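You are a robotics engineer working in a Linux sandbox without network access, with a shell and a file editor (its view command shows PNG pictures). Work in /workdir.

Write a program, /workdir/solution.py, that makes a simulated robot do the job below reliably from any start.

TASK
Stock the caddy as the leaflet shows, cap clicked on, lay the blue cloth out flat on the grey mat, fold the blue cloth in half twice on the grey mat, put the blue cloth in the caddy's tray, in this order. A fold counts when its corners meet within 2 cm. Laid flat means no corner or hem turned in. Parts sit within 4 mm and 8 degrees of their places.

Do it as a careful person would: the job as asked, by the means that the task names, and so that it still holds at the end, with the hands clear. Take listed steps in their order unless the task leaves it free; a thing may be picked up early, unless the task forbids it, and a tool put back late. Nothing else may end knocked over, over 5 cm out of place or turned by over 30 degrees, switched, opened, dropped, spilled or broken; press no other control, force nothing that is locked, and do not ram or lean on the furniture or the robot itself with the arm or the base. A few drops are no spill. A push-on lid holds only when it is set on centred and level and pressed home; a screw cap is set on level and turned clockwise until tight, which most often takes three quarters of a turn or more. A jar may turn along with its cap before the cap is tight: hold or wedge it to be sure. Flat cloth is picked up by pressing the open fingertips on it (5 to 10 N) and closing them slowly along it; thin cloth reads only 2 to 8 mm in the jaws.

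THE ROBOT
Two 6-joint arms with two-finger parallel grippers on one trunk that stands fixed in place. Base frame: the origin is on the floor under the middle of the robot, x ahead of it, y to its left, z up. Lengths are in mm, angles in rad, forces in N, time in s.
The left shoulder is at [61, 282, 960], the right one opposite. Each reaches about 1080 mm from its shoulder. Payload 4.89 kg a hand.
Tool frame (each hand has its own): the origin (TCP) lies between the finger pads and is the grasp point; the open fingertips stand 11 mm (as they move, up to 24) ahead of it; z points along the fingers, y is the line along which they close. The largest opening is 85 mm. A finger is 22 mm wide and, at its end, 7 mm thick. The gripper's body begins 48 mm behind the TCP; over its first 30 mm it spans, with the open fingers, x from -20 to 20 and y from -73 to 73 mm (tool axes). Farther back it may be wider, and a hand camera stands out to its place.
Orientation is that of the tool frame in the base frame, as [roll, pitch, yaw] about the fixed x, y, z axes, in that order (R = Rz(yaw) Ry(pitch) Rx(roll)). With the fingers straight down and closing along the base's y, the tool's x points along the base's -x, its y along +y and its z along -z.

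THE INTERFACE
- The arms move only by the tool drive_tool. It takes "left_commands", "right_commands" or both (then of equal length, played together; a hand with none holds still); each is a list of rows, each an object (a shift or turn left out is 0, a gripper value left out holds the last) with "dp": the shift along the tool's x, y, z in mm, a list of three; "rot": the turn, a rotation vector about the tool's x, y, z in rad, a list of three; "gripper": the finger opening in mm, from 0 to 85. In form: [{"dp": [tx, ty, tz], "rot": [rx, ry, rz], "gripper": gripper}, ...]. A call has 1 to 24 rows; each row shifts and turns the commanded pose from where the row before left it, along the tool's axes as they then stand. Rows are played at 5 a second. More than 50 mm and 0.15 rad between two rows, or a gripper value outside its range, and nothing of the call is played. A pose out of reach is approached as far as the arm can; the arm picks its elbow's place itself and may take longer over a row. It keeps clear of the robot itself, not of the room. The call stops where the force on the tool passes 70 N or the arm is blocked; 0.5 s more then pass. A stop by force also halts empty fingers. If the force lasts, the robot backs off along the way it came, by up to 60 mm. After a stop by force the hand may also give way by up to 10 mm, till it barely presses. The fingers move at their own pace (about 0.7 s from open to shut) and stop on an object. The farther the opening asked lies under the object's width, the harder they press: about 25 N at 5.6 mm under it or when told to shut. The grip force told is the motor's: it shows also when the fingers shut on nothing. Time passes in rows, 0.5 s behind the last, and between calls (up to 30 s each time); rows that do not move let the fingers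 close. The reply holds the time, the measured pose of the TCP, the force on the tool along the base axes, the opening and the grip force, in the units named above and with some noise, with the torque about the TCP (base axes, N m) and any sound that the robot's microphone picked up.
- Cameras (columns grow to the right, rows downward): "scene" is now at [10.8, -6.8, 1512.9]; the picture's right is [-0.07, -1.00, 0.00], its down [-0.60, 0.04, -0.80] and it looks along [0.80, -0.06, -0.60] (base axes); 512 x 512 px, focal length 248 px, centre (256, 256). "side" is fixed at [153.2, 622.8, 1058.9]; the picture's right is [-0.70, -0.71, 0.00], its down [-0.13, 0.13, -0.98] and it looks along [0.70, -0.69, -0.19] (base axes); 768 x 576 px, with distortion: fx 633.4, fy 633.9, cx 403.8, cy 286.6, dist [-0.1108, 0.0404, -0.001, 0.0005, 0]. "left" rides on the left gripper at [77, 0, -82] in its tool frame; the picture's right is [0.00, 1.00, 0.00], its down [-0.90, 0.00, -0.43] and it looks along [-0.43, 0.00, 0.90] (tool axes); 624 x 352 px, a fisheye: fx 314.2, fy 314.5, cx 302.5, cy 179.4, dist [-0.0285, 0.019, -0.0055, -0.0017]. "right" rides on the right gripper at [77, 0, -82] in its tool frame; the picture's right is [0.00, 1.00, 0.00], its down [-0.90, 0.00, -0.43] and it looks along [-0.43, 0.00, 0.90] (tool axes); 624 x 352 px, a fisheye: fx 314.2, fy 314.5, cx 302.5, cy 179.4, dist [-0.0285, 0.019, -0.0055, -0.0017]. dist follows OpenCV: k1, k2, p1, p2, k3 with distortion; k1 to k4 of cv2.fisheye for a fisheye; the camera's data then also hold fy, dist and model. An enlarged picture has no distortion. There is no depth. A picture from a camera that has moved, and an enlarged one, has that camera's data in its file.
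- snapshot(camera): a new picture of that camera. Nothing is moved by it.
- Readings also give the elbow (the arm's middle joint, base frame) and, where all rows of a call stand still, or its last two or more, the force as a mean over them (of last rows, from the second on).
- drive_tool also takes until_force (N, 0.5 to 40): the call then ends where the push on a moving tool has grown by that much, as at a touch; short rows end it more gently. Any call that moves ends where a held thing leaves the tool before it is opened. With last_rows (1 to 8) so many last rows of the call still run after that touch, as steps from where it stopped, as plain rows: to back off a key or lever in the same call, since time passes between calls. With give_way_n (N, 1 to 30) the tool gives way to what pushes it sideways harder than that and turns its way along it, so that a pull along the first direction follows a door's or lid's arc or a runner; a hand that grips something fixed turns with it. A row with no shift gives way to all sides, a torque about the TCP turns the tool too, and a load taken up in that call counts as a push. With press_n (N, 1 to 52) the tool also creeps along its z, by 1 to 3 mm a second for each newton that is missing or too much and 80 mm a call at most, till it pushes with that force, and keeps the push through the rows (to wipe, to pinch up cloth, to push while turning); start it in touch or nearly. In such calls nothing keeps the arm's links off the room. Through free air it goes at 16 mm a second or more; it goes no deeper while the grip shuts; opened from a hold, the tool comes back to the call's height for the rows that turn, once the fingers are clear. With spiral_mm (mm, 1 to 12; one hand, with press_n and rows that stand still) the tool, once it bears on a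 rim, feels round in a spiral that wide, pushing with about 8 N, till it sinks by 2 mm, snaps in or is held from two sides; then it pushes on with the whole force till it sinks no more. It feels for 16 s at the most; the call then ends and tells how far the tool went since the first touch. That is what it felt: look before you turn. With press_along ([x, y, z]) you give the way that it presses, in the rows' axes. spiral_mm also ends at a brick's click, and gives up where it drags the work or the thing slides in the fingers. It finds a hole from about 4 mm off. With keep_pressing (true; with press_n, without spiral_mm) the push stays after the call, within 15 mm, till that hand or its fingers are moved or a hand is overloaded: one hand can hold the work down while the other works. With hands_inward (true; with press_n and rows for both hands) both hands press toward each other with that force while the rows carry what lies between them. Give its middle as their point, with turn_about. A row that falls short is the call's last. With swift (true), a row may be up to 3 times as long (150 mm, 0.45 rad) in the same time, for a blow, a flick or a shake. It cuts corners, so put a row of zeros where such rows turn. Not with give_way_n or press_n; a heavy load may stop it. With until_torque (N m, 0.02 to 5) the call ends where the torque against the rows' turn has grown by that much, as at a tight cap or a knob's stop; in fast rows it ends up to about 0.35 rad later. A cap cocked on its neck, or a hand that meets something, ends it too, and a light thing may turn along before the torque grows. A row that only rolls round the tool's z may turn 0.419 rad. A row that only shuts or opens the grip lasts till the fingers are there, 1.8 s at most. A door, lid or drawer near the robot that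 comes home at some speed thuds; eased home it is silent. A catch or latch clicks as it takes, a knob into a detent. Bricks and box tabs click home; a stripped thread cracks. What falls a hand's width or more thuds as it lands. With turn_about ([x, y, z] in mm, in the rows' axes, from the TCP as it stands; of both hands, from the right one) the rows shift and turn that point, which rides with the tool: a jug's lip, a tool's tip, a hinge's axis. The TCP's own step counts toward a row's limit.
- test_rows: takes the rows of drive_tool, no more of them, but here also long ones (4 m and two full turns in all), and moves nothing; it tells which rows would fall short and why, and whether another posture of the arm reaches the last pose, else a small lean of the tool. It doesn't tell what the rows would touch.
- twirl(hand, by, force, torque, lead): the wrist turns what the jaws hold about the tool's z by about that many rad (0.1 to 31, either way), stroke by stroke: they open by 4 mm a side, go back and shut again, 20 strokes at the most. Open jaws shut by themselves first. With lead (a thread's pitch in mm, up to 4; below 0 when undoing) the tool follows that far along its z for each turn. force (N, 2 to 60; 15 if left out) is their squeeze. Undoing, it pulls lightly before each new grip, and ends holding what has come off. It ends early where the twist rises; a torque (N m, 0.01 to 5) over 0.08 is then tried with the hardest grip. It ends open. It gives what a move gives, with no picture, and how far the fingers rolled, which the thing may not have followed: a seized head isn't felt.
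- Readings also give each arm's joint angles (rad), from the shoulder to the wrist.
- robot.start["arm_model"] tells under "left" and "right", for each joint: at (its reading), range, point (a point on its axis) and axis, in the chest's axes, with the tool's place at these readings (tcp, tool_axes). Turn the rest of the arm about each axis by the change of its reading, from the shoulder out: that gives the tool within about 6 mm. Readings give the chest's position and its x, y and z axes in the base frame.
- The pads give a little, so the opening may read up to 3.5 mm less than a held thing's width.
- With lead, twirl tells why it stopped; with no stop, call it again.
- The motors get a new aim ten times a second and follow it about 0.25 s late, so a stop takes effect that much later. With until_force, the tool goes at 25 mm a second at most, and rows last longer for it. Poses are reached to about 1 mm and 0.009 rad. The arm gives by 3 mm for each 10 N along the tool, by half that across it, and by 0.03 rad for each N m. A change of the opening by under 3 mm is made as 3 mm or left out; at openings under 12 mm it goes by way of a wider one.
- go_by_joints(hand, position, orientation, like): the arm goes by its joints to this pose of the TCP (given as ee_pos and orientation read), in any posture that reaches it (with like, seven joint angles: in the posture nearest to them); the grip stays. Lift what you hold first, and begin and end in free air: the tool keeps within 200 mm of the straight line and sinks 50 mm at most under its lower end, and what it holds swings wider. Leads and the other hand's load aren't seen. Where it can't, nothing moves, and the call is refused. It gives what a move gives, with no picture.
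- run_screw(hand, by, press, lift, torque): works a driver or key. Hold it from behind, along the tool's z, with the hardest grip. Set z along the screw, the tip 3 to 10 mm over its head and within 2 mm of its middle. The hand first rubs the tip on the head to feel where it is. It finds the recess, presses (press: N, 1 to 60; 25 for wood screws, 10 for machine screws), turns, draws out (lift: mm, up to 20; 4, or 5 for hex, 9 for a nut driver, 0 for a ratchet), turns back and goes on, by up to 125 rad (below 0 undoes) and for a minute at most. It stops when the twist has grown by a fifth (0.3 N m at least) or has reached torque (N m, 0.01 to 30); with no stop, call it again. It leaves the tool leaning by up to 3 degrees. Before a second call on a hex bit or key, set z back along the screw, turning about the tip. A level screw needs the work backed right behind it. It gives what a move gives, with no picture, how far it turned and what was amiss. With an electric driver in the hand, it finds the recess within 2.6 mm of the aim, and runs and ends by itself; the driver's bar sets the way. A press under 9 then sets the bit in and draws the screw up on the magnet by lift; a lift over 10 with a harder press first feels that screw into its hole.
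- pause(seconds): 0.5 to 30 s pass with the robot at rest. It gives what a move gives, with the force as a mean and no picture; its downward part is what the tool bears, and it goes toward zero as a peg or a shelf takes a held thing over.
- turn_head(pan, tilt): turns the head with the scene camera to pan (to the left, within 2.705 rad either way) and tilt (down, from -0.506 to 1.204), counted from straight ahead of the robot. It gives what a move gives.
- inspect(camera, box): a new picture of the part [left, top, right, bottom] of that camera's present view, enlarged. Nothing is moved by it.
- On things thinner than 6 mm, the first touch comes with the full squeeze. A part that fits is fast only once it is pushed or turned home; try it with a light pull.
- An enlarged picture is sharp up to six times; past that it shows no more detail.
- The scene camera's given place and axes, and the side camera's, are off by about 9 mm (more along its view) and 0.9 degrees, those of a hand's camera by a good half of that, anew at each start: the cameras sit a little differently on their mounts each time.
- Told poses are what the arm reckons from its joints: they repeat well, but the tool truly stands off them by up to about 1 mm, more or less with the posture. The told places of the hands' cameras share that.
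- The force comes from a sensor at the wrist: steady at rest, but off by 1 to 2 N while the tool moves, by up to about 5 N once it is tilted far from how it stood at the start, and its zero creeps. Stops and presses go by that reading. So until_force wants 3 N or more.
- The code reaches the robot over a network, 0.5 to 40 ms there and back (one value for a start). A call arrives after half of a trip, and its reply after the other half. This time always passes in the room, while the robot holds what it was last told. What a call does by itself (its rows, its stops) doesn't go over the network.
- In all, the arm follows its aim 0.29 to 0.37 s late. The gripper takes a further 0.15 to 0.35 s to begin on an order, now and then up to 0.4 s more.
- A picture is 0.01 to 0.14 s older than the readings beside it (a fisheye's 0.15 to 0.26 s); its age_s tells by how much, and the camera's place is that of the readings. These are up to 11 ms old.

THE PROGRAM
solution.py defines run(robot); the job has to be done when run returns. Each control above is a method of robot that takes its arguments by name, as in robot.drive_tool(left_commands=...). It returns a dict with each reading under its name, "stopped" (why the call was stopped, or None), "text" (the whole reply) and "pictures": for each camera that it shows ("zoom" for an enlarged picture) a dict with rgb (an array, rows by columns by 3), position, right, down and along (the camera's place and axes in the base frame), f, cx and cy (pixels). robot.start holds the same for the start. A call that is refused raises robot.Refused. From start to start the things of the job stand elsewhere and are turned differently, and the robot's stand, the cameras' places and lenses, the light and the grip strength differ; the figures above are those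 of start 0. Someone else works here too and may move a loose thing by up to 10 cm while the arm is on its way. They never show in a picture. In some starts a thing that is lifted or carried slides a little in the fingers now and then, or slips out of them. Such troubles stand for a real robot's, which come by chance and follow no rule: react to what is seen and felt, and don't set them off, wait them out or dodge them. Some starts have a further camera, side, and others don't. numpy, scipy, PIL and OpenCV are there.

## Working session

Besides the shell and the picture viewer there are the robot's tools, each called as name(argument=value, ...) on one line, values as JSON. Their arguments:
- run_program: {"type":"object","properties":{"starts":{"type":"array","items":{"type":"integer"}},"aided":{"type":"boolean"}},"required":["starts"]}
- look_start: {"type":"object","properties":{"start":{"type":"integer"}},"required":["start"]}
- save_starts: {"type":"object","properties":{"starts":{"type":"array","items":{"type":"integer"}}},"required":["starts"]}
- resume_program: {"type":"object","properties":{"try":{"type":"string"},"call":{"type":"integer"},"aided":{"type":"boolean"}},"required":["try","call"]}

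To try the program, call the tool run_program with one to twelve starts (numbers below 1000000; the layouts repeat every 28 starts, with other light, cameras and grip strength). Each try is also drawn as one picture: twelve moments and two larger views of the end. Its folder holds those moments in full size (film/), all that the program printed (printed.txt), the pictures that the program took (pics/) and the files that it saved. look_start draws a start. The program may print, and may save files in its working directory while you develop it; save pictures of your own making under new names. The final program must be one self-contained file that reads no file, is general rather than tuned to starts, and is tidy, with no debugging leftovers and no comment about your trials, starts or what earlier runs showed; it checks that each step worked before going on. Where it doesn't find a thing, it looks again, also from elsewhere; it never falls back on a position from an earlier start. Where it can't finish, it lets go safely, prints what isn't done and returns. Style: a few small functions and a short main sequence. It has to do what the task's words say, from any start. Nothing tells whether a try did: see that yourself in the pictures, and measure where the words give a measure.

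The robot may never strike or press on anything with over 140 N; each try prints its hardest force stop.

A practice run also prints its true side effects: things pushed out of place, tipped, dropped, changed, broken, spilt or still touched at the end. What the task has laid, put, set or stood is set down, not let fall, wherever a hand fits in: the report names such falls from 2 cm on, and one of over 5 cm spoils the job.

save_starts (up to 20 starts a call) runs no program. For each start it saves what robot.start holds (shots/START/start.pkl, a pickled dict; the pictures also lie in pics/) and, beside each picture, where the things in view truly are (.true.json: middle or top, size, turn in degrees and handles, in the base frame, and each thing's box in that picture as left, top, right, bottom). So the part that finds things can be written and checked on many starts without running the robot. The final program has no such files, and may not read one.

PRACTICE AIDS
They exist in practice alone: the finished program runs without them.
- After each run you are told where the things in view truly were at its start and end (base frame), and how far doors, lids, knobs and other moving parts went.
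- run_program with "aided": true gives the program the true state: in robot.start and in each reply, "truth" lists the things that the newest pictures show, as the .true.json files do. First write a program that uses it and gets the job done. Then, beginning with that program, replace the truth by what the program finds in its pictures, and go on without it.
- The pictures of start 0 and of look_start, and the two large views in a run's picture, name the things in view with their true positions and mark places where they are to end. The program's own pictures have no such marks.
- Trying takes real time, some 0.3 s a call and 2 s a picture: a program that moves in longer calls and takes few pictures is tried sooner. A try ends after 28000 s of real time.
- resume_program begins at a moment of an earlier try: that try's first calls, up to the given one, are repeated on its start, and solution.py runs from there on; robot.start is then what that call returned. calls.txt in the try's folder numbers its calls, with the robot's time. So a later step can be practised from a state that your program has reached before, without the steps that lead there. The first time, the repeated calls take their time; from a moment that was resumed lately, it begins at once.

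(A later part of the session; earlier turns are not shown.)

View /tmp/a.png

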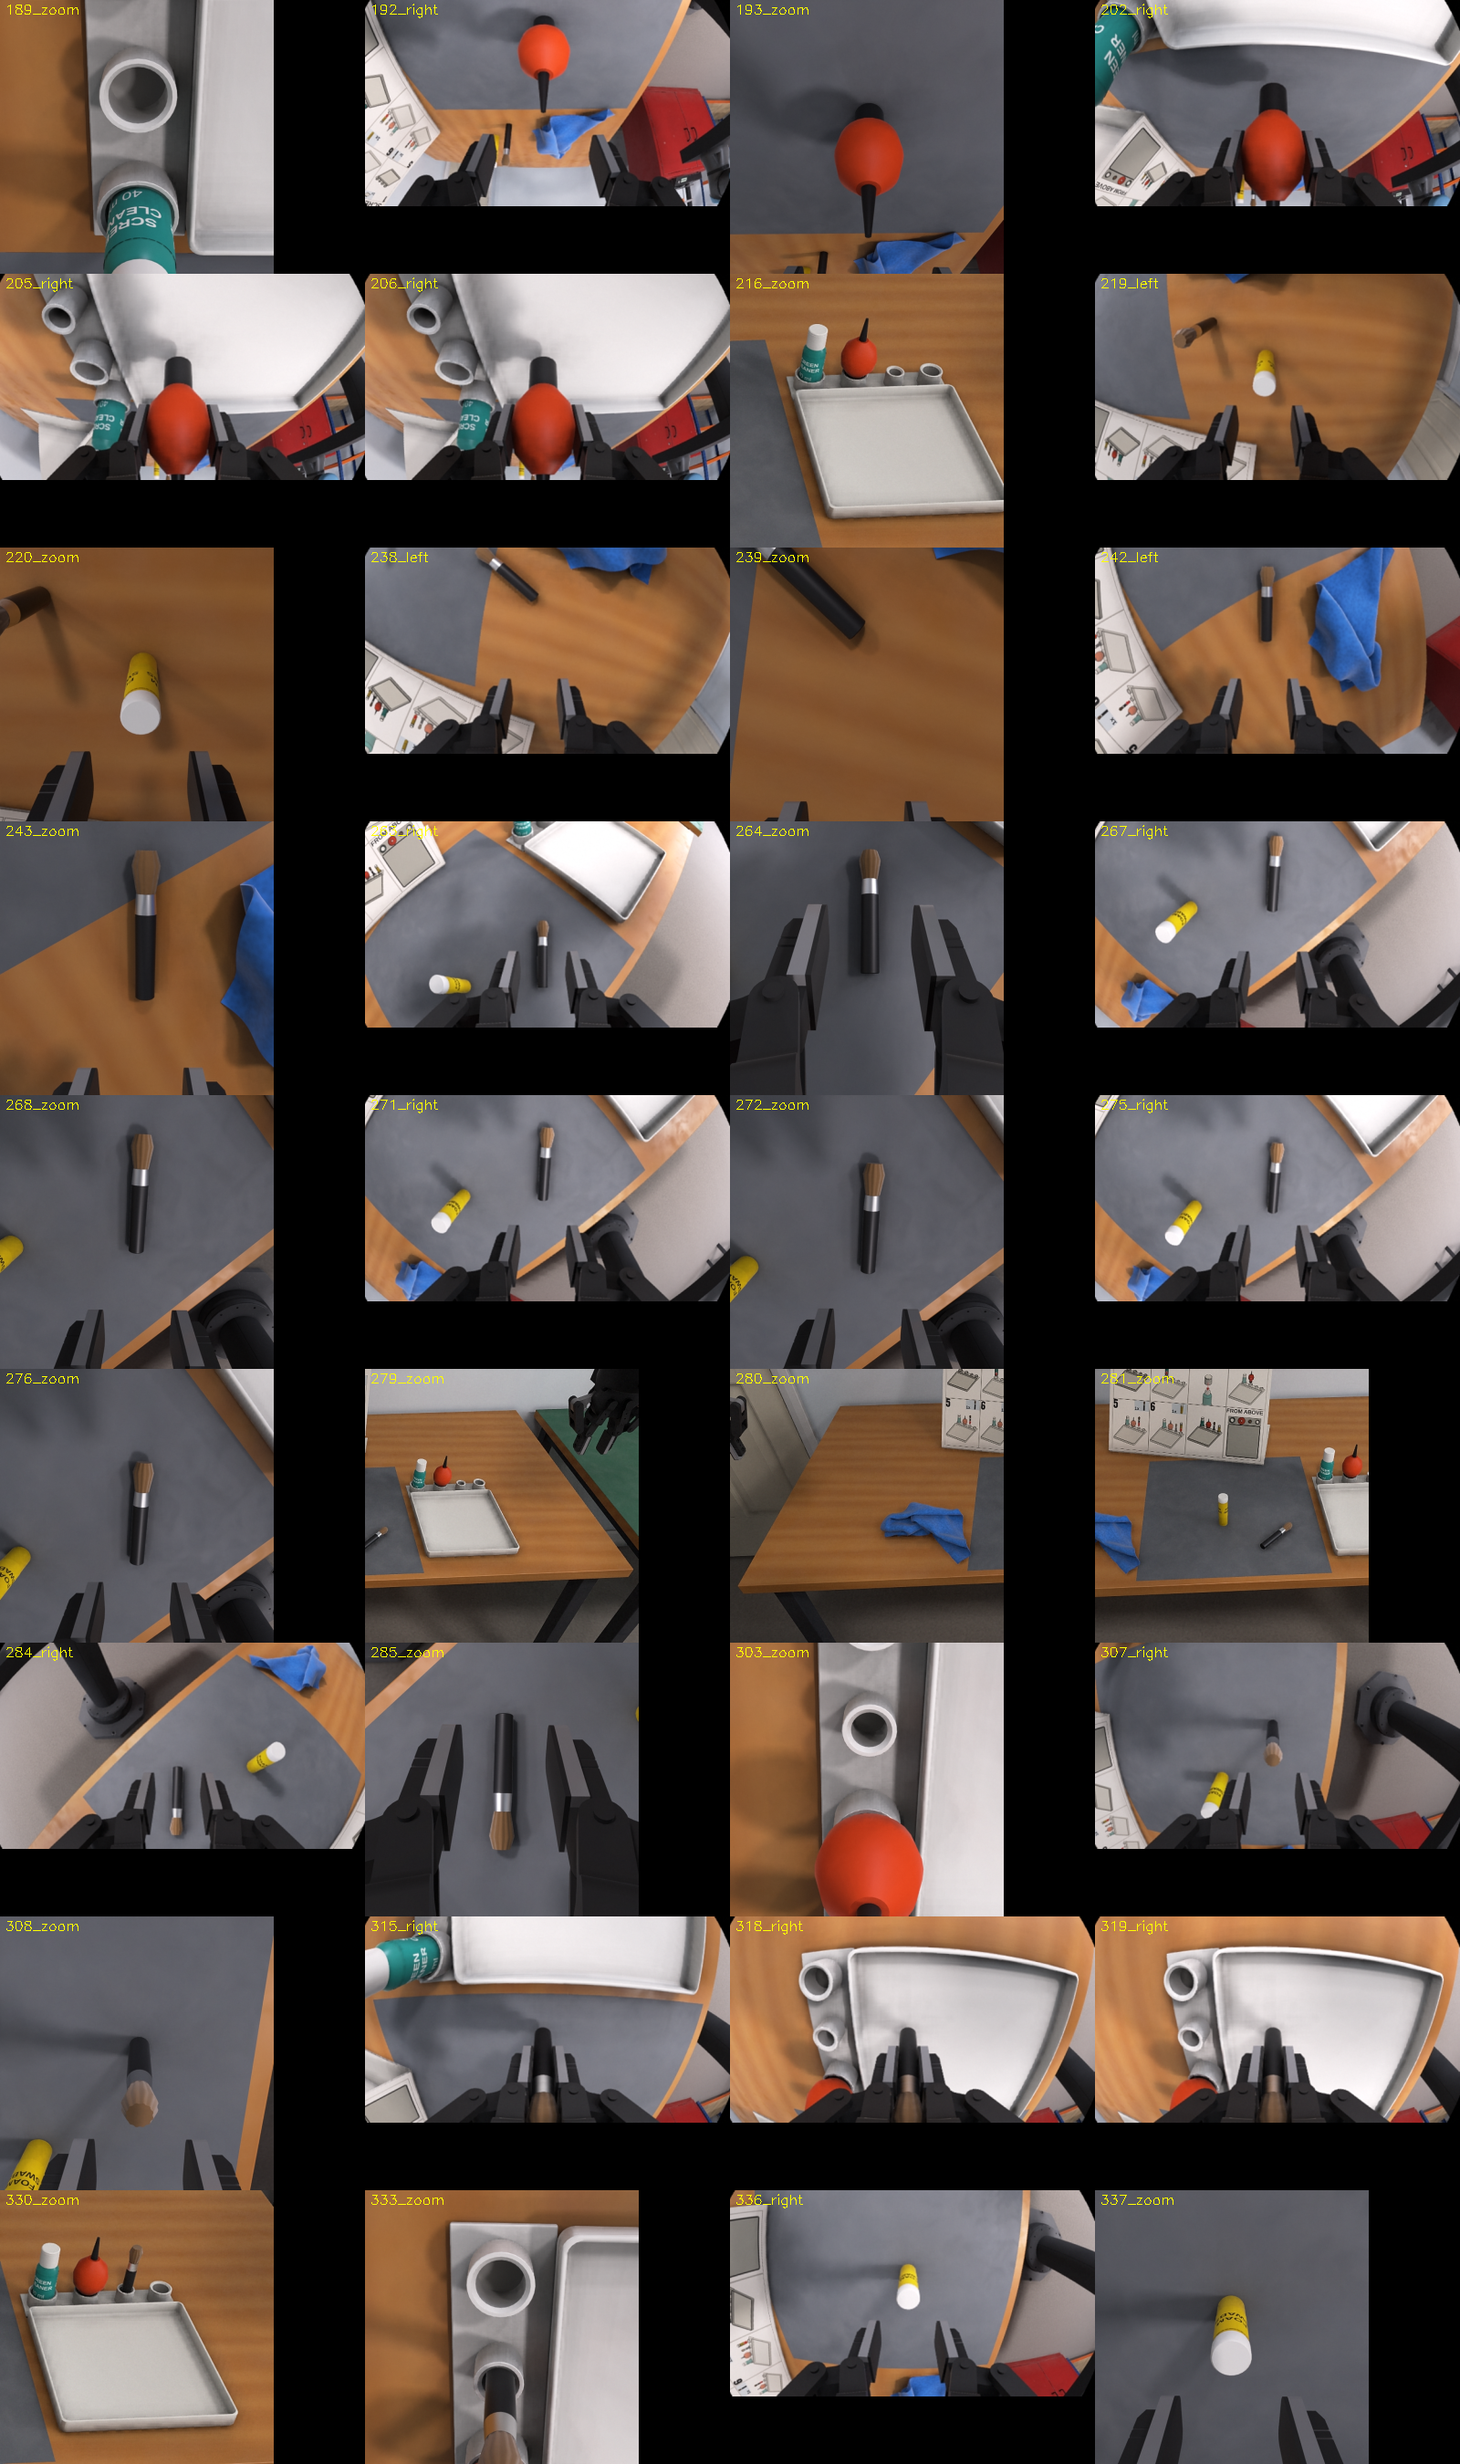

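run_program(starts=[5024,5025,5026,5027,31337,77123,140501,262147,408913,555019,730004,999331])

```text
start 5024: the program ran to its end; ended at 924 s after 473 calls; force stops 0; side effects: none; picture: runs/105_start5024/film.png
truly, at the start (base frame, mm): screen cleaner middle [1013.0, 310.0, 786.0], turned -97.0 degrees; dust blower middle [940.0, 214.0, 796.0], turned -97.0 degrees; lens brush middle [869.0, 226.0, 787.0], turned -82.0 degrees; swab tube middle [901.0, 284.0, 781.0], turned -70.0 degrees; sprayer cap middle [840.0, 173.0, 753.0], turned -73.0 degrees; blue cloth middle [756.0, 256.0, 757.0], its own corners [[801.0, 354.0, 741.0], [755.0, 279.0, 741.0], [644.0, 172.0, 741.0], [820.0, 243.0, 741.0]], 21% lying open; grey mat top [825.0, -50.0, 740.0], turned -90.0 degrees; caddy's tray top [775.0, -372.0, 744.0], turned -90.0 degrees; screen care caddy middle [800.0, -372.0, 753.0], turned -90.0 degrees
truly, at the end (base frame, mm): screen cleaner middle [908.0, -288.0, 790.0], turned -97.0 degrees; dust blower middle [908.0, -351.0, 800.0], turned -98.0 degrees; lens brush middle [908.0, -408.0, 791.0], turned -83.0 degrees; swab tube middle [909.0, -458.0, 785.0], turned -70.0 degrees; sprayer cap middle [908.0, -288.0, 829.0], turned -73.0 degrees; blue cloth middle [773.0, -380.0, 748.0], its own corners [[847.0, -309.0, 749.0], [841.0, -307.0, 749.0], [843.0, -306.0, 747.0], [840.0, -313.0, 745.0]], 25% lying open; grey mat top [825.0, -50.0, 740.0], turned -90.0 degrees; caddy's tray top [775.0, -372.0, 744.0], turned -90.0 degrees; screen care caddy middle [800.0, -372.0, 753.0], turned -90.0 degrees

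start 5025: the program ran to its end; ended at 822 s after 424 calls; force stops 0; side effects: none; picture: runs/105_start5025/film.png
truly, at the start (base frame, mm): screen cleaner middle [916.0, 299.0, 786.0], turned -79.0 degrees; dust blower middle [863.0, 237.0, 796.0], turned -76.0 degrees; lens brush middle [950.0, 206.0, 787.0], turned -115.0 degrees; swab tube middle [980.0, 343.0, 781.0], turned -63.0 degrees; sprayer cap middle [819.0, 174.0, 753.0], turned -65.0 degrees; blue cloth middle [756.0, 256.0, 757.0], its own corners [[801.0, 354.0, 741.0], [755.0, 279.0, 741.0], [644.0, 172.0, 741.0], [820.0, 243.0, 741.0]], 21% lying open; grey mat top [825.0, -50.0, 740.0], turned -90.0 degrees; caddy's tray top [775.0, -372.0, 744.0], turned -90.0 degrees; screen care caddy middle [800.0, -372.0, 753.0], turned -90.0 degrees
truly, at the end (base frame, mm): screen cleaner middle [907.0, -289.0, 790.0], turned -79.0 degrees; dust blower middle [908.0, -353.0, 800.0], turned -75.0 degrees; lens brush middle [907.0, -409.0, 791.0], turned -115.0 degrees; swab tube middle [908.0, -459.0, 785.0], turned -63.0 degrees; sprayer cap middle [907.0, -289.0, 829.0], turned -64.0 degrees; blue cloth middle [771.0, -371.0, 748.0], its own corners [[846.0, -310.0, 745.0], [834.0, -297.0, 756.0], [843.0, -299.0, 746.0], [841.0, -299.0, 746.0]], 25% lying open; grey mat top [825.0, -50.0, 740.0], turned -90.0 degrees; caddy's tray top [774.0, -372.0, 744.0], turned -90.0 degrees; screen care caddy middle [799.0, -372.0, 753.0], turned -90.0 degrees

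start 5026: the program ran to its end; ended at 857 s after 439 calls; force stops 0; side effects: none; picture: runs/105_start5026/film.png
truly, at the start (base frame, mm): screen cleaner middle [869.0, 309.0, 786.0], turned -97.0 degrees; dust blower middle [936.0, 276.0, 796.0], turned -93.0 degrees; lens brush middle [999.0, 180.0, 787.0], turned -64.0 degrees; swab tube middle [906.0, 386.0, 781.0], turned -90.0 degrees; sprayer cap middle [836.0, 210.0, 753.0], turned -71.0 degrees; blue cloth middle [756.0, 256.0, 757.0], its own corners [[801.0, 354.0, 741.0], [755.0, 279.0, 741.0], [644.0, 172.0, 741.0], [820.0, 243.0, 741.0]], 21% lying open; grey mat top [825.0, -50.0, 740.0], turned -90.0 degrees; caddy's tray top [775.0, -372.0, 744.0], turned -90.0 degrees; screen care caddy middle [800.0, -372.0, 753.0], turned -90.0 degrees
truly, at the end (base frame, mm): screen cleaner middle [910.0, -289.0, 790.0], turned -98.0 degrees; dust blower middle [909.0, -353.0, 800.0], turned -100.0 degrees; lens brush middle [909.0, -409.0, 791.0], turned -63.0 degrees; swab tube middle [909.0, -458.0, 785.0], turned -89.0 degrees; sprayer cap middle [910.0, -289.0, 829.0], turned -71.0 degrees; blue cloth middle [774.0, -376.0, 748.0], its own corners [[844.0, -307.0, 745.0], [844.0, -308.0, 753.0], [844.0, -303.0, 749.0], [838.0, -300.0, 745.0]], 26% lying open; grey mat top [825.0, -50.0, 740.0], turned -90.0 degrees; caddy's tray top [775.0, -372.0, 744.0], turned -90.0 degrees; screen care caddy middle [800.0, -372.0, 753.0], turned -90.0 degrees

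start 5027: the program ran to its end; ended at 699 s after 428 calls; force stops 0; side effects: none; picture: runs/105_start5027/film.png
truly, at the start (base frame, mm): screen cleaner middle [866.0, 301.0, 786.0], turned -108.0 degrees; dust blower middle [1015.0, 248.0, 796.0], turned -104.0 degrees; lens brush middle [935.0, 163.0, 787.0], turned -90.0 degrees; swab tube middle [852.0, 244.0, 781.0], turned -81.0 degrees; sprayer cap middle [862.0, 166.0, 753.0], turned -72.0 degrees; blue cloth middle [756.0, 256.0, 757.0], its own corners [[801.0, 354.0, 741.0], [755.0, 279.0, 741.0], [644.0, 172.0, 741.0], [820.0, 243.0, 741.0]], 21% lying open; grey mat top [825.0, -50.0, 740.0], turned -90.0 degrees; caddy's tray top [775.0, -372.0, 744.0], turned -90.0 degrees; screen care caddy middle [800.0, -372.0, 753.0], turned -90.0 degrees
truly, at the end (base frame, mm): screen cleaner middle [907.0, -291.0, 790.0], turned -108.0 degrees; dust blower middle [910.0, -353.0, 800.0], turned -139.0 degrees; lens brush middle [935.0, 98.0, 748.0], turned -4.0 degrees; swab tube middle [852.0, 244.0, 781.0], turned -81.0 degrees; sprayer cap middle [907.0, -291.0, 829.0], turned -74.0 degrees; blue cloth middle [756.0, 256.0, 757.0], its own corners [[801.0, 354.0, 741.0], [755.0, 279.0, 741.0], [644.0, 172.0, 741.0], [820.0, 243.0, 741.0]], 21% lying open; grey mat top [825.0, -50.0, 740.0], turned -90.0 degrees; caddy's tray top [775.0, -372.0, 744.0], turned -90.0 degrees; screen care caddy middle [800.0, -372.0, 753.0], turned -90.0 degrees
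Stopped: the lens brush is not in its place. Not done: stocking the caddy; laying out, folding and stowing the cloth; the last check of the parts

start 31337: the program ran to its end; ended at 843 s after 433 calls; force stops 0; side effects: none; picture: runs/105_start31337/film.png
truly, at the start (base frame, mm): screen cleaner middle [871.0, 349.0, 786.0], turned -117.0 degrees; dust blower middle [857.0, 277.0, 796.0], turned -107.0 degrees; lens brush middle [900.0, 216.0, 787.0], turned -90.0 degrees; swab tube middle [1006.0, 361.0, 781.0], turned -85.0 degrees; sprayer cap middle [865.0, 166.0, 753.0], turned -99.0 degrees; blue cloth middle [756.0, 256.0, 757.0], its own corners [[801.0, 354.0, 741.0], [755.0, 279.0, 741.0], [644.0, 172.0, 741.0], [820.0, 243.0, 741.0]], 21% lying open; grey mat top [825.0, -50.0, 740.0], turned -90.0 degrees; caddy's tray top [775.0, -372.0, 744.0], turned -90.0 degrees; screen care caddy middle [800.0, -372.0, 753.0], turned -90.0 degrees
truly, at the end (base frame, mm): screen cleaner middle [910.0, -289.0, 790.0], turned -118.0 degrees; dust blower middle [910.0, -352.0, 800.0], turned -106.0 degrees; lens brush middle [909.0, -409.0, 791.0], turned -90.0 degrees; swab tube middle [909.0, -459.0, 785.0], turned -85.0 degrees; sprayer cap middle [910.0, -289.0, 829.0], turned -104.0 degrees; blue cloth middle [774.0, -381.0, 748.0], its own corners [[843.0, -310.0, 745.0], [841.0, -310.0, 753.0], [841.0, -305.0, 749.0], [837.0, -305.0, 747.0]], 26% lying open; grey mat top [825.0, -50.0, 740.0], turned -90.0 degrees; caddy's tray top [775.0, -372.0, 744.0], turned -90.0 degrees; screen care caddy middle [800.0, -372.0, 753.0], turned -90.0 degrees

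start 77123: the program ran to its end; ended at 879 s after 450 calls; force stops 0; side effects: none; picture: runs/105_start77123/film.png
truly, at the start (base frame, mm): screen cleaner middle [1026.0, 309.0, 786.0], turned -79.0 degrees; dust blower middle [897.0, 282.0, 796.0], turned -85.0 degrees; lens brush middle [806.0, 174.0, 787.0], turned -102.0 degrees; swab tube middle [957.0, 357.0, 781.0], turned -78.0 degrees; sprayer cap middle [937.0, 170.0, 753.0], turned -103.0 degrees; blue cloth middle [756.0, 256.0, 757.0], its own corners [[801.0, 354.0, 741.0], [755.0, 279.0, 741.0], [644.0, 172.0, 741.0], [820.0, 243.0, 741.0]], 21% lying open; grey mat top [825.0, -50.0, 740.0], turned -90.0 degrees; caddy's tray top [775.0, -372.0, 744.0], turned -90.0 degrees; screen care caddy middle [800.0, -372.0, 753.0], turned -90.0 degrees
truly, at the end (base frame, mm): screen cleaner middle [908.0, -289.0, 790.0], turned -75.0 degrees; dust blower middle [906.0, -352.0, 800.0], turned -85.0 degrees; lens brush middle [907.0, -408.0, 791.0], turned -102.0 degrees; swab tube middle [907.0, -457.0, 785.0], turned -78.0 degrees; sprayer cap middle [908.0, -289.0, 829.0], turned -103.0 degrees; blue cloth middle [772.0, -370.0, 748.0], its own corners [[842.0, -301.0, 745.0], [842.0, -299.0, 752.0], [844.0, -295.0, 747.0], [837.0, -295.0, 747.0]], 26% lying open; grey mat top [825.0, -50.0, 740.0], turned -90.0 degrees; caddy's tray top [774.0, -372.0, 744.0], turned -90.0 degrees; screen care caddy middle [799.0, -372.0, 753.0], turned -90.0 degrees

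start 140501: the program ran to its end; ended at 1001 s after 510 calls; force stops 0; side effects: none; picture: runs/105_start140501/film.png
truly, at the start (base frame, mm): screen cleaner middle [905.0, 289.0, 786.0], turned -92.0 degrees; dust blower middle [1005.0, 171.0, 796.0], turned -91.0 degrees; lens brush middle [828.0, 180.0, 787.0], turned -81.0 degrees; swab tube middle [854.0, 394.0, 781.0], turned -104.0 degrees; sprayer cap middle [943.0, 205.0, 753.0], turned -68.0 degrees; blue cloth middle [756.0, 256.0, 757.0], its own corners [[801.0, 354.0, 741.0], [755.0, 279.0, 741.0], [644.0, 172.0, 741.0], [820.0, 243.0, 741.0]], 21% lying open; grey mat top [825.0, -50.0, 740.0], turned -90.0 degrees; caddy's tray top [775.0, -372.0, 744.0], turned -90.0 degrees; screen care caddy middle [800.0, -372.0, 753.0], turned -90.0 degrees
truly, at the end (base frame, mm): screen cleaner middle [908.0, -290.0, 790.0], turned -101.0 degrees; dust blower middle [909.0, -354.0, 800.0], turned -91.0 degrees; lens brush middle [909.0, -409.0, 791.0], turned -80.0 degrees; swab tube middle [909.0, -458.0, 785.0], turned -104.0 degrees; sprayer cap middle [908.0, -290.0, 829.0], turned -67.0 degrees; blue cloth middle [775.0, -378.0, 748.0], its own corners [[851.0, -308.0, 752.0], [844.0, -305.0, 748.0], [849.0, -314.0, 745.0], [847.0, -311.0, 754.0]], 26% lying open; grey mat top [825.0, -50.0, 740.0], turned -90.0 degrees; caddy's tray top [775.0, -372.0, 744.0], turned -90.0 degrees; screen care caddy middle [800.0, -372.0, 753.0], turned -90.0 degrees

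start 262147: the program ran to its end; ended at 837 s after 435 calls; force stops 0; side effects: none; picture: runs/105_start262147/film.png
truly, at the start (base frame, mm): screen cleaner middle [1026.0, 309.0, 786.0], turned -79.0 degrees; dust blower middle [897.0, 282.0, 796.0], turned -85.0 degrees; lens brush middle [806.0, 174.0, 787.0], turned -102.0 degrees; swab tube middle [957.0, 357.0, 781.0], turned -78.0 degrees; sprayer cap middle [937.0, 170.0, 753.0], turned -103.0 degrees; blue cloth middle [756.0, 256.0, 757.0], its own corners [[801.0, 354.0, 741.0], [755.0, 279.0, 741.0], [644.0, 172.0, 741.0], [820.0, 243.0, 741.0]], 21% lying open; grey mat top [825.0, -50.0, 740.0], turned -90.0 degrees; caddy's tray top [775.0, -372.0, 744.0], turned -90.0 degrees; screen care caddy middle [800.0, -372.0, 753.0], turned -90.0 degrees
truly, at the end (base frame, mm): screen cleaner middle [907.0, -290.0, 790.0], turned -79.0 degrees; dust blower middle [908.0, -352.0, 800.0], turned -84.0 degrees; lens brush middle [908.0, -409.0, 791.0], turned -103.0 degrees; swab tube middle [908.0, -458.0, 785.0], turned -78.0 degrees; sprayer cap middle [907.0, -290.0, 829.0], turned -104.0 degrees; blue cloth middle [772.0, -374.0, 748.0], its own corners [[842.0, -304.0, 745.0], [841.0, -304.0, 752.0], [842.0, -299.0, 749.0], [835.0, -297.0, 747.0]], 26% lying open; grey mat top [825.0, -50.0, 740.0], turned -90.0 degrees; caddy's tray top [775.0, -372.0, 744.0], turned -90.0 degrees; screen care caddy middle [800.0, -372.0, 753.0], turned -90.0 degrees

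start 408913: the program ran to its end; ended at 825 s after 424 calls; force stops 0; side effects: none; picture: runs/105_start408913/film.png
truly, at the start (base frame, mm): screen cleaner middle [1001.0, 185.0, 786.0], turned -68.0 degrees; dust blower middle [864.0, 264.0, 796.0], turned -91.0 degrees; lens brush middle [948.0, 209.0, 787.0], turned -77.0 degrees; swab tube middle [855.0, 364.0, 781.0], turned -53.0 degrees; sprayer cap middle [856.0, 199.0, 753.0], turned -101.0 degrees; blue cloth middle [756.0, 256.0, 757.0], its own corners [[801.0, 354.0, 741.0], [755.0, 279.0, 741.0], [644.0, 172.0, 741.0], [820.0, 243.0, 741.0]], 21% lying open; grey mat top [825.0, -50.0, 740.0], turned -90.0 degrees; caddy's tray top [775.0, -372.0, 744.0], turned -90.0 degrees; screen care caddy middle [800.0, -372.0, 753.0], turned -90.0 degrees
truly, at the end (base frame, mm): screen cleaner middle [908.0, -289.0, 790.0], turned -67.0 degrees; dust blower middle [909.0, -352.0, 800.0], turned -91.0 degrees; lens brush middle [909.0, -409.0, 791.0], turned -78.0 degrees; swab tube middle [909.0, -459.0, 785.0], turned -53.0 degrees; sprayer cap middle [908.0, -289.0, 829.0], turned -116.0 degrees; blue cloth middle [774.0, -378.0, 748.0], its own corners [[843.0, -307.0, 745.0], [842.0, -307.0, 753.0], [842.0, -301.0, 749.0], [838.0, -301.0, 745.0]], 26% lying open; grey mat top [825.0, -50.0, 740.0], turned -90.0 degrees; caddy's tray top [775.0, -372.0, 744.0], turned -90.0 degrees; screen care caddy middle [800.0, -372.0, 753.0], turned -90.0 degrees

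start 555019: the program ran to its end; ended at 817 s after 429 calls; force stops 0; side effects: none; picture: runs/105_start555019/film.png
truly, at the start (base frame, mm): screen cleaner middle [1017.0, 274.0, 786.0], turned -91.0 degrees; dust blower middle [879.0, 230.0, 796.0], turned -98.0 degrees; lens brush middle [944.0, 190.0, 787.0], turned -130.0 degrees; swab tube middle [958.0, 297.0, 781.0], turned -54.0 degrees; sprayer cap middle [826.0, 161.0, 753.0], turned -88.0 degrees; blue cloth middle [756.0, 256.0, 757.0], its own corners [[801.0, 354.0, 741.0], [755.0, 279.0, 741.0], [644.0, 172.0, 741.0], [820.0, 243.0, 741.0]], 21% lying open; grey mat top [825.0, -50.0, 740.0], turned -90.0 degrees; caddy's tray top [775.0, -372.0, 744.0], turned -90.0 degrees; screen care caddy middle [800.0, -372.0, 753.0], turned -90.0 degrees
truly, at the end (base frame, mm): screen cleaner middle [908.0, -290.0, 790.0], turned -92.0 degrees; dust blower middle [909.0, -353.0, 800.0], turned -98.0 degrees; lens brush middle [908.0, -408.0, 791.0], turned -129.0 degrees; swab tube middle [909.0, -459.0, 785.0], turned -55.0 degrees; sprayer cap middle [908.0, -290.0, 829.0], turned -89.0 degrees; blue cloth middle [774.0, -375.0, 748.0], its own corners [[846.0, -307.0, 745.0], [845.0, -307.0, 754.0], [844.0, -300.0, 745.0], [840.0, -300.0, 745.0]], 26% lying open; grey mat top [825.0, -50.0, 740.0], turned -90.0 degrees; caddy's tray top [775.0, -372.0, 744.0], turned -90.0 degrees; screen care caddy middle [800.0, -372.0, 753.0], turned -90.0 degrees

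start 730004: the program ran to its end; ended at 840 s after 437 calls; force stops 0; side effects: none; picture: runs/105_start730004/film.png
truly, at the start (base frame, mm): screen cleaner middle [837.0, 293.0, 786.0], turned -98.0 degrees; dust blower middle [898.0, 281.0, 796.0], turned -104.0 degrees; lens brush middle [944.0, 192.0, 787.0], turned -86.0 degrees; swab tube middle [871.0, 369.0, 781.0], turned -53.0 degrees; sprayer cap middle [862.0, 179.0, 753.0], turned -121.0 degrees; blue cloth middle [756.0, 256.0, 757.0], its own corners [[801.0, 354.0, 741.0], [755.0, 279.0, 741.0], [644.0, 172.0, 741.0], [820.0, 243.0, 741.0]], 21% lying open; grey mat top [825.0, -50.0, 740.0], turned -90.0 degrees; caddy's tray top [775.0, -372.0, 744.0], turned -90.0 degrees
truly, at the end (base frame, mm): screen cleaner middle [905.0, -291.0, 790.0], turned -97.0 degrees; dust blower middle [906.0, -353.0, 800.0], turned -104.0 degrees; lens brush middle [906.0, -410.0, 791.0], turned -85.0 degrees; swab tube middle [905.0, -459.0, 785.0], turned -53.0 degrees; sprayer cap middle [905.0, -291.0, 829.0], turned -121.0 degrees; blue cloth middle [770.0, -370.0, 748.0], its own corners [[840.0, -299.0, 745.0], [840.0, -301.0, 753.0], [837.0, -293.0, 747.0], [832.0, -294.0, 747.0]], 27% lying open; grey mat top [825.0, -50.0, 740.0], turned -90.0 degrees; caddy's tray top [773.0, -373.0, 744.0], turned -90.0 degrees; screen care caddy middle [798.0, -373.0, 753.0], turned -90.0 degrees

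start 999331: the program ran to its end; ended at 917 s after 469 calls; force stops 0; side effects: none; picture: runs/105_start999331/film.png
truly, at the start (base frame, mm): screen cleaner middle [1026.0, 309.0, 786.0], turned -79.0 degrees; dust blower middle [897.0, 282.0, 796.0], turned -85.0 degrees; lens brush middle [806.0, 174.0, 787.0], turned -102.0 degrees; swab tube middle [957.0, 357.0, 781.0], turned -78.0 degrees; sprayer cap middle [937.0, 170.0, 753.0], turned -103.0 degrees; blue cloth middle [756.0, 256.0, 757.0], its own corners [[801.0, 354.0, 741.0], [755.0, 279.0, 741.0], [644.0, 172.0, 741.0], [820.0, 243.0, 741.0]], 21% lying open; grey mat top [825.0, -50.0, 740.0], turned -90.0 degrees; caddy's tray top [775.0, -372.0, 744.0], turned -90.0 degrees
truly, at the end (base frame, mm): screen cleaner middle [907.0, -289.0, 790.0], turned -78.0 degrees; dust blower middle [909.0, -352.0, 800.0], turned -84.0 degrees; lens brush middle [908.0, -408.0, 791.0], turned -102.0 degrees; swab tube middle [907.0, -458.0, 785.0], turned -78.0 degrees; sprayer cap middle [907.0, -289.0, 829.0], turned -103.0 degrees; blue cloth middle [772.0, -376.0, 749.0], its own corners [[843.0, -313.0, 749.0], [842.0, -311.0, 747.0], [844.0, -291.0, 747.0], [830.0, -297.0, 745.0]], 27% lying open; grey mat top [825.0, -50.0, 740.0], turned -90.0 degrees; caddy's tray top [775.0, -372.0, 744.0], turned -90.0 degrees; screen care caddy middle [800.0, -372.0, 753.0], turned -90.0 degrees
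```

```bash
cd /workdir && ls runs | tail -20 && cat runs/105_start5027/printed.txt && ls runs/105_start5027/pics | wc -l && tail -60 runs/105_start5027/calls.txt
```

```text
104_start5016
104_start5017
104_start5018
104_start5019
104_start5020
104_start5021
104_start5022
104_start5023
105_start140501
105_start262147
105_start31337
105_start408913
105_start5024
105_start5025
105_start5026
105_start5027
105_start555019
105_start730004
105_start77123
105_start999331
Stopped: the lens brush is not in its place. Not done: stocking the caddy; laying out, folding and stowing the cloth; the last check of the parts
282
369 630.3 s inspect
370 632.0 s drive_tool
371 632.0 s snapshot
372 632.2 s inspect
373 633.5 s drive_tool
374 635.6 s drive_tool
375 636.6 s drive_tool
376 637.7 s drive_tool
377 638.6 s drive_tool
378 642.3 s drive_tool
379 642.4 s inspect
380 642.8 s inspect
381 649.4 s drive_tool
382 650.7 s drive_tool
383 650.7 s snapshot
384 650.9 s inspect
385 652.6 s drive_tool
386 652.6 s snapshot
387 652.8 s inspect
388 654.0 s drive_tool
389 654.8 s drive_tool
390 655.9 s drive_tool
391 656.9 s drive_tool
392 657.8 s drive_tool
393 661.0 s drive_tool
394 661.1 s inspect
395 661.4 s inspect
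396 662.7 s inspect
397 663.0 s inspect
398 668.7 s drive_tool
399 670.0 s drive_tool
400 670.0 s snapshot
401 670.1 s inspect
402 672.0 s drive_tool
403 672.0 s snapshot
404 672.1 s inspect
405 673.3 s drive_tool
406 673.3 s snapshot
407 673.4 s inspect
408 674.8 s drive_tool
409 675.7 s drive_tool
410 676.7 s drive_tool
411 677.8 s drive_tool
412 678.6 s drive_tool
413 681.9 s drive_tool
414 681.9 s inspect
415 682.2 s inspect
416 688.0 s drive_tool
417 689.3 s drive_tool
418 689.3 s snapshot
419 689.4 s inspect
420 691.2 s drive_tool
421 691.2 s snapshot
422 691.3 s inspect
423 692.7 s drive_tool
424 695.9 s drive_tool
425 696.0 s inspect
426 696.4 s inspect
427 698.1 s inspect
428 698.5 s inspect
```

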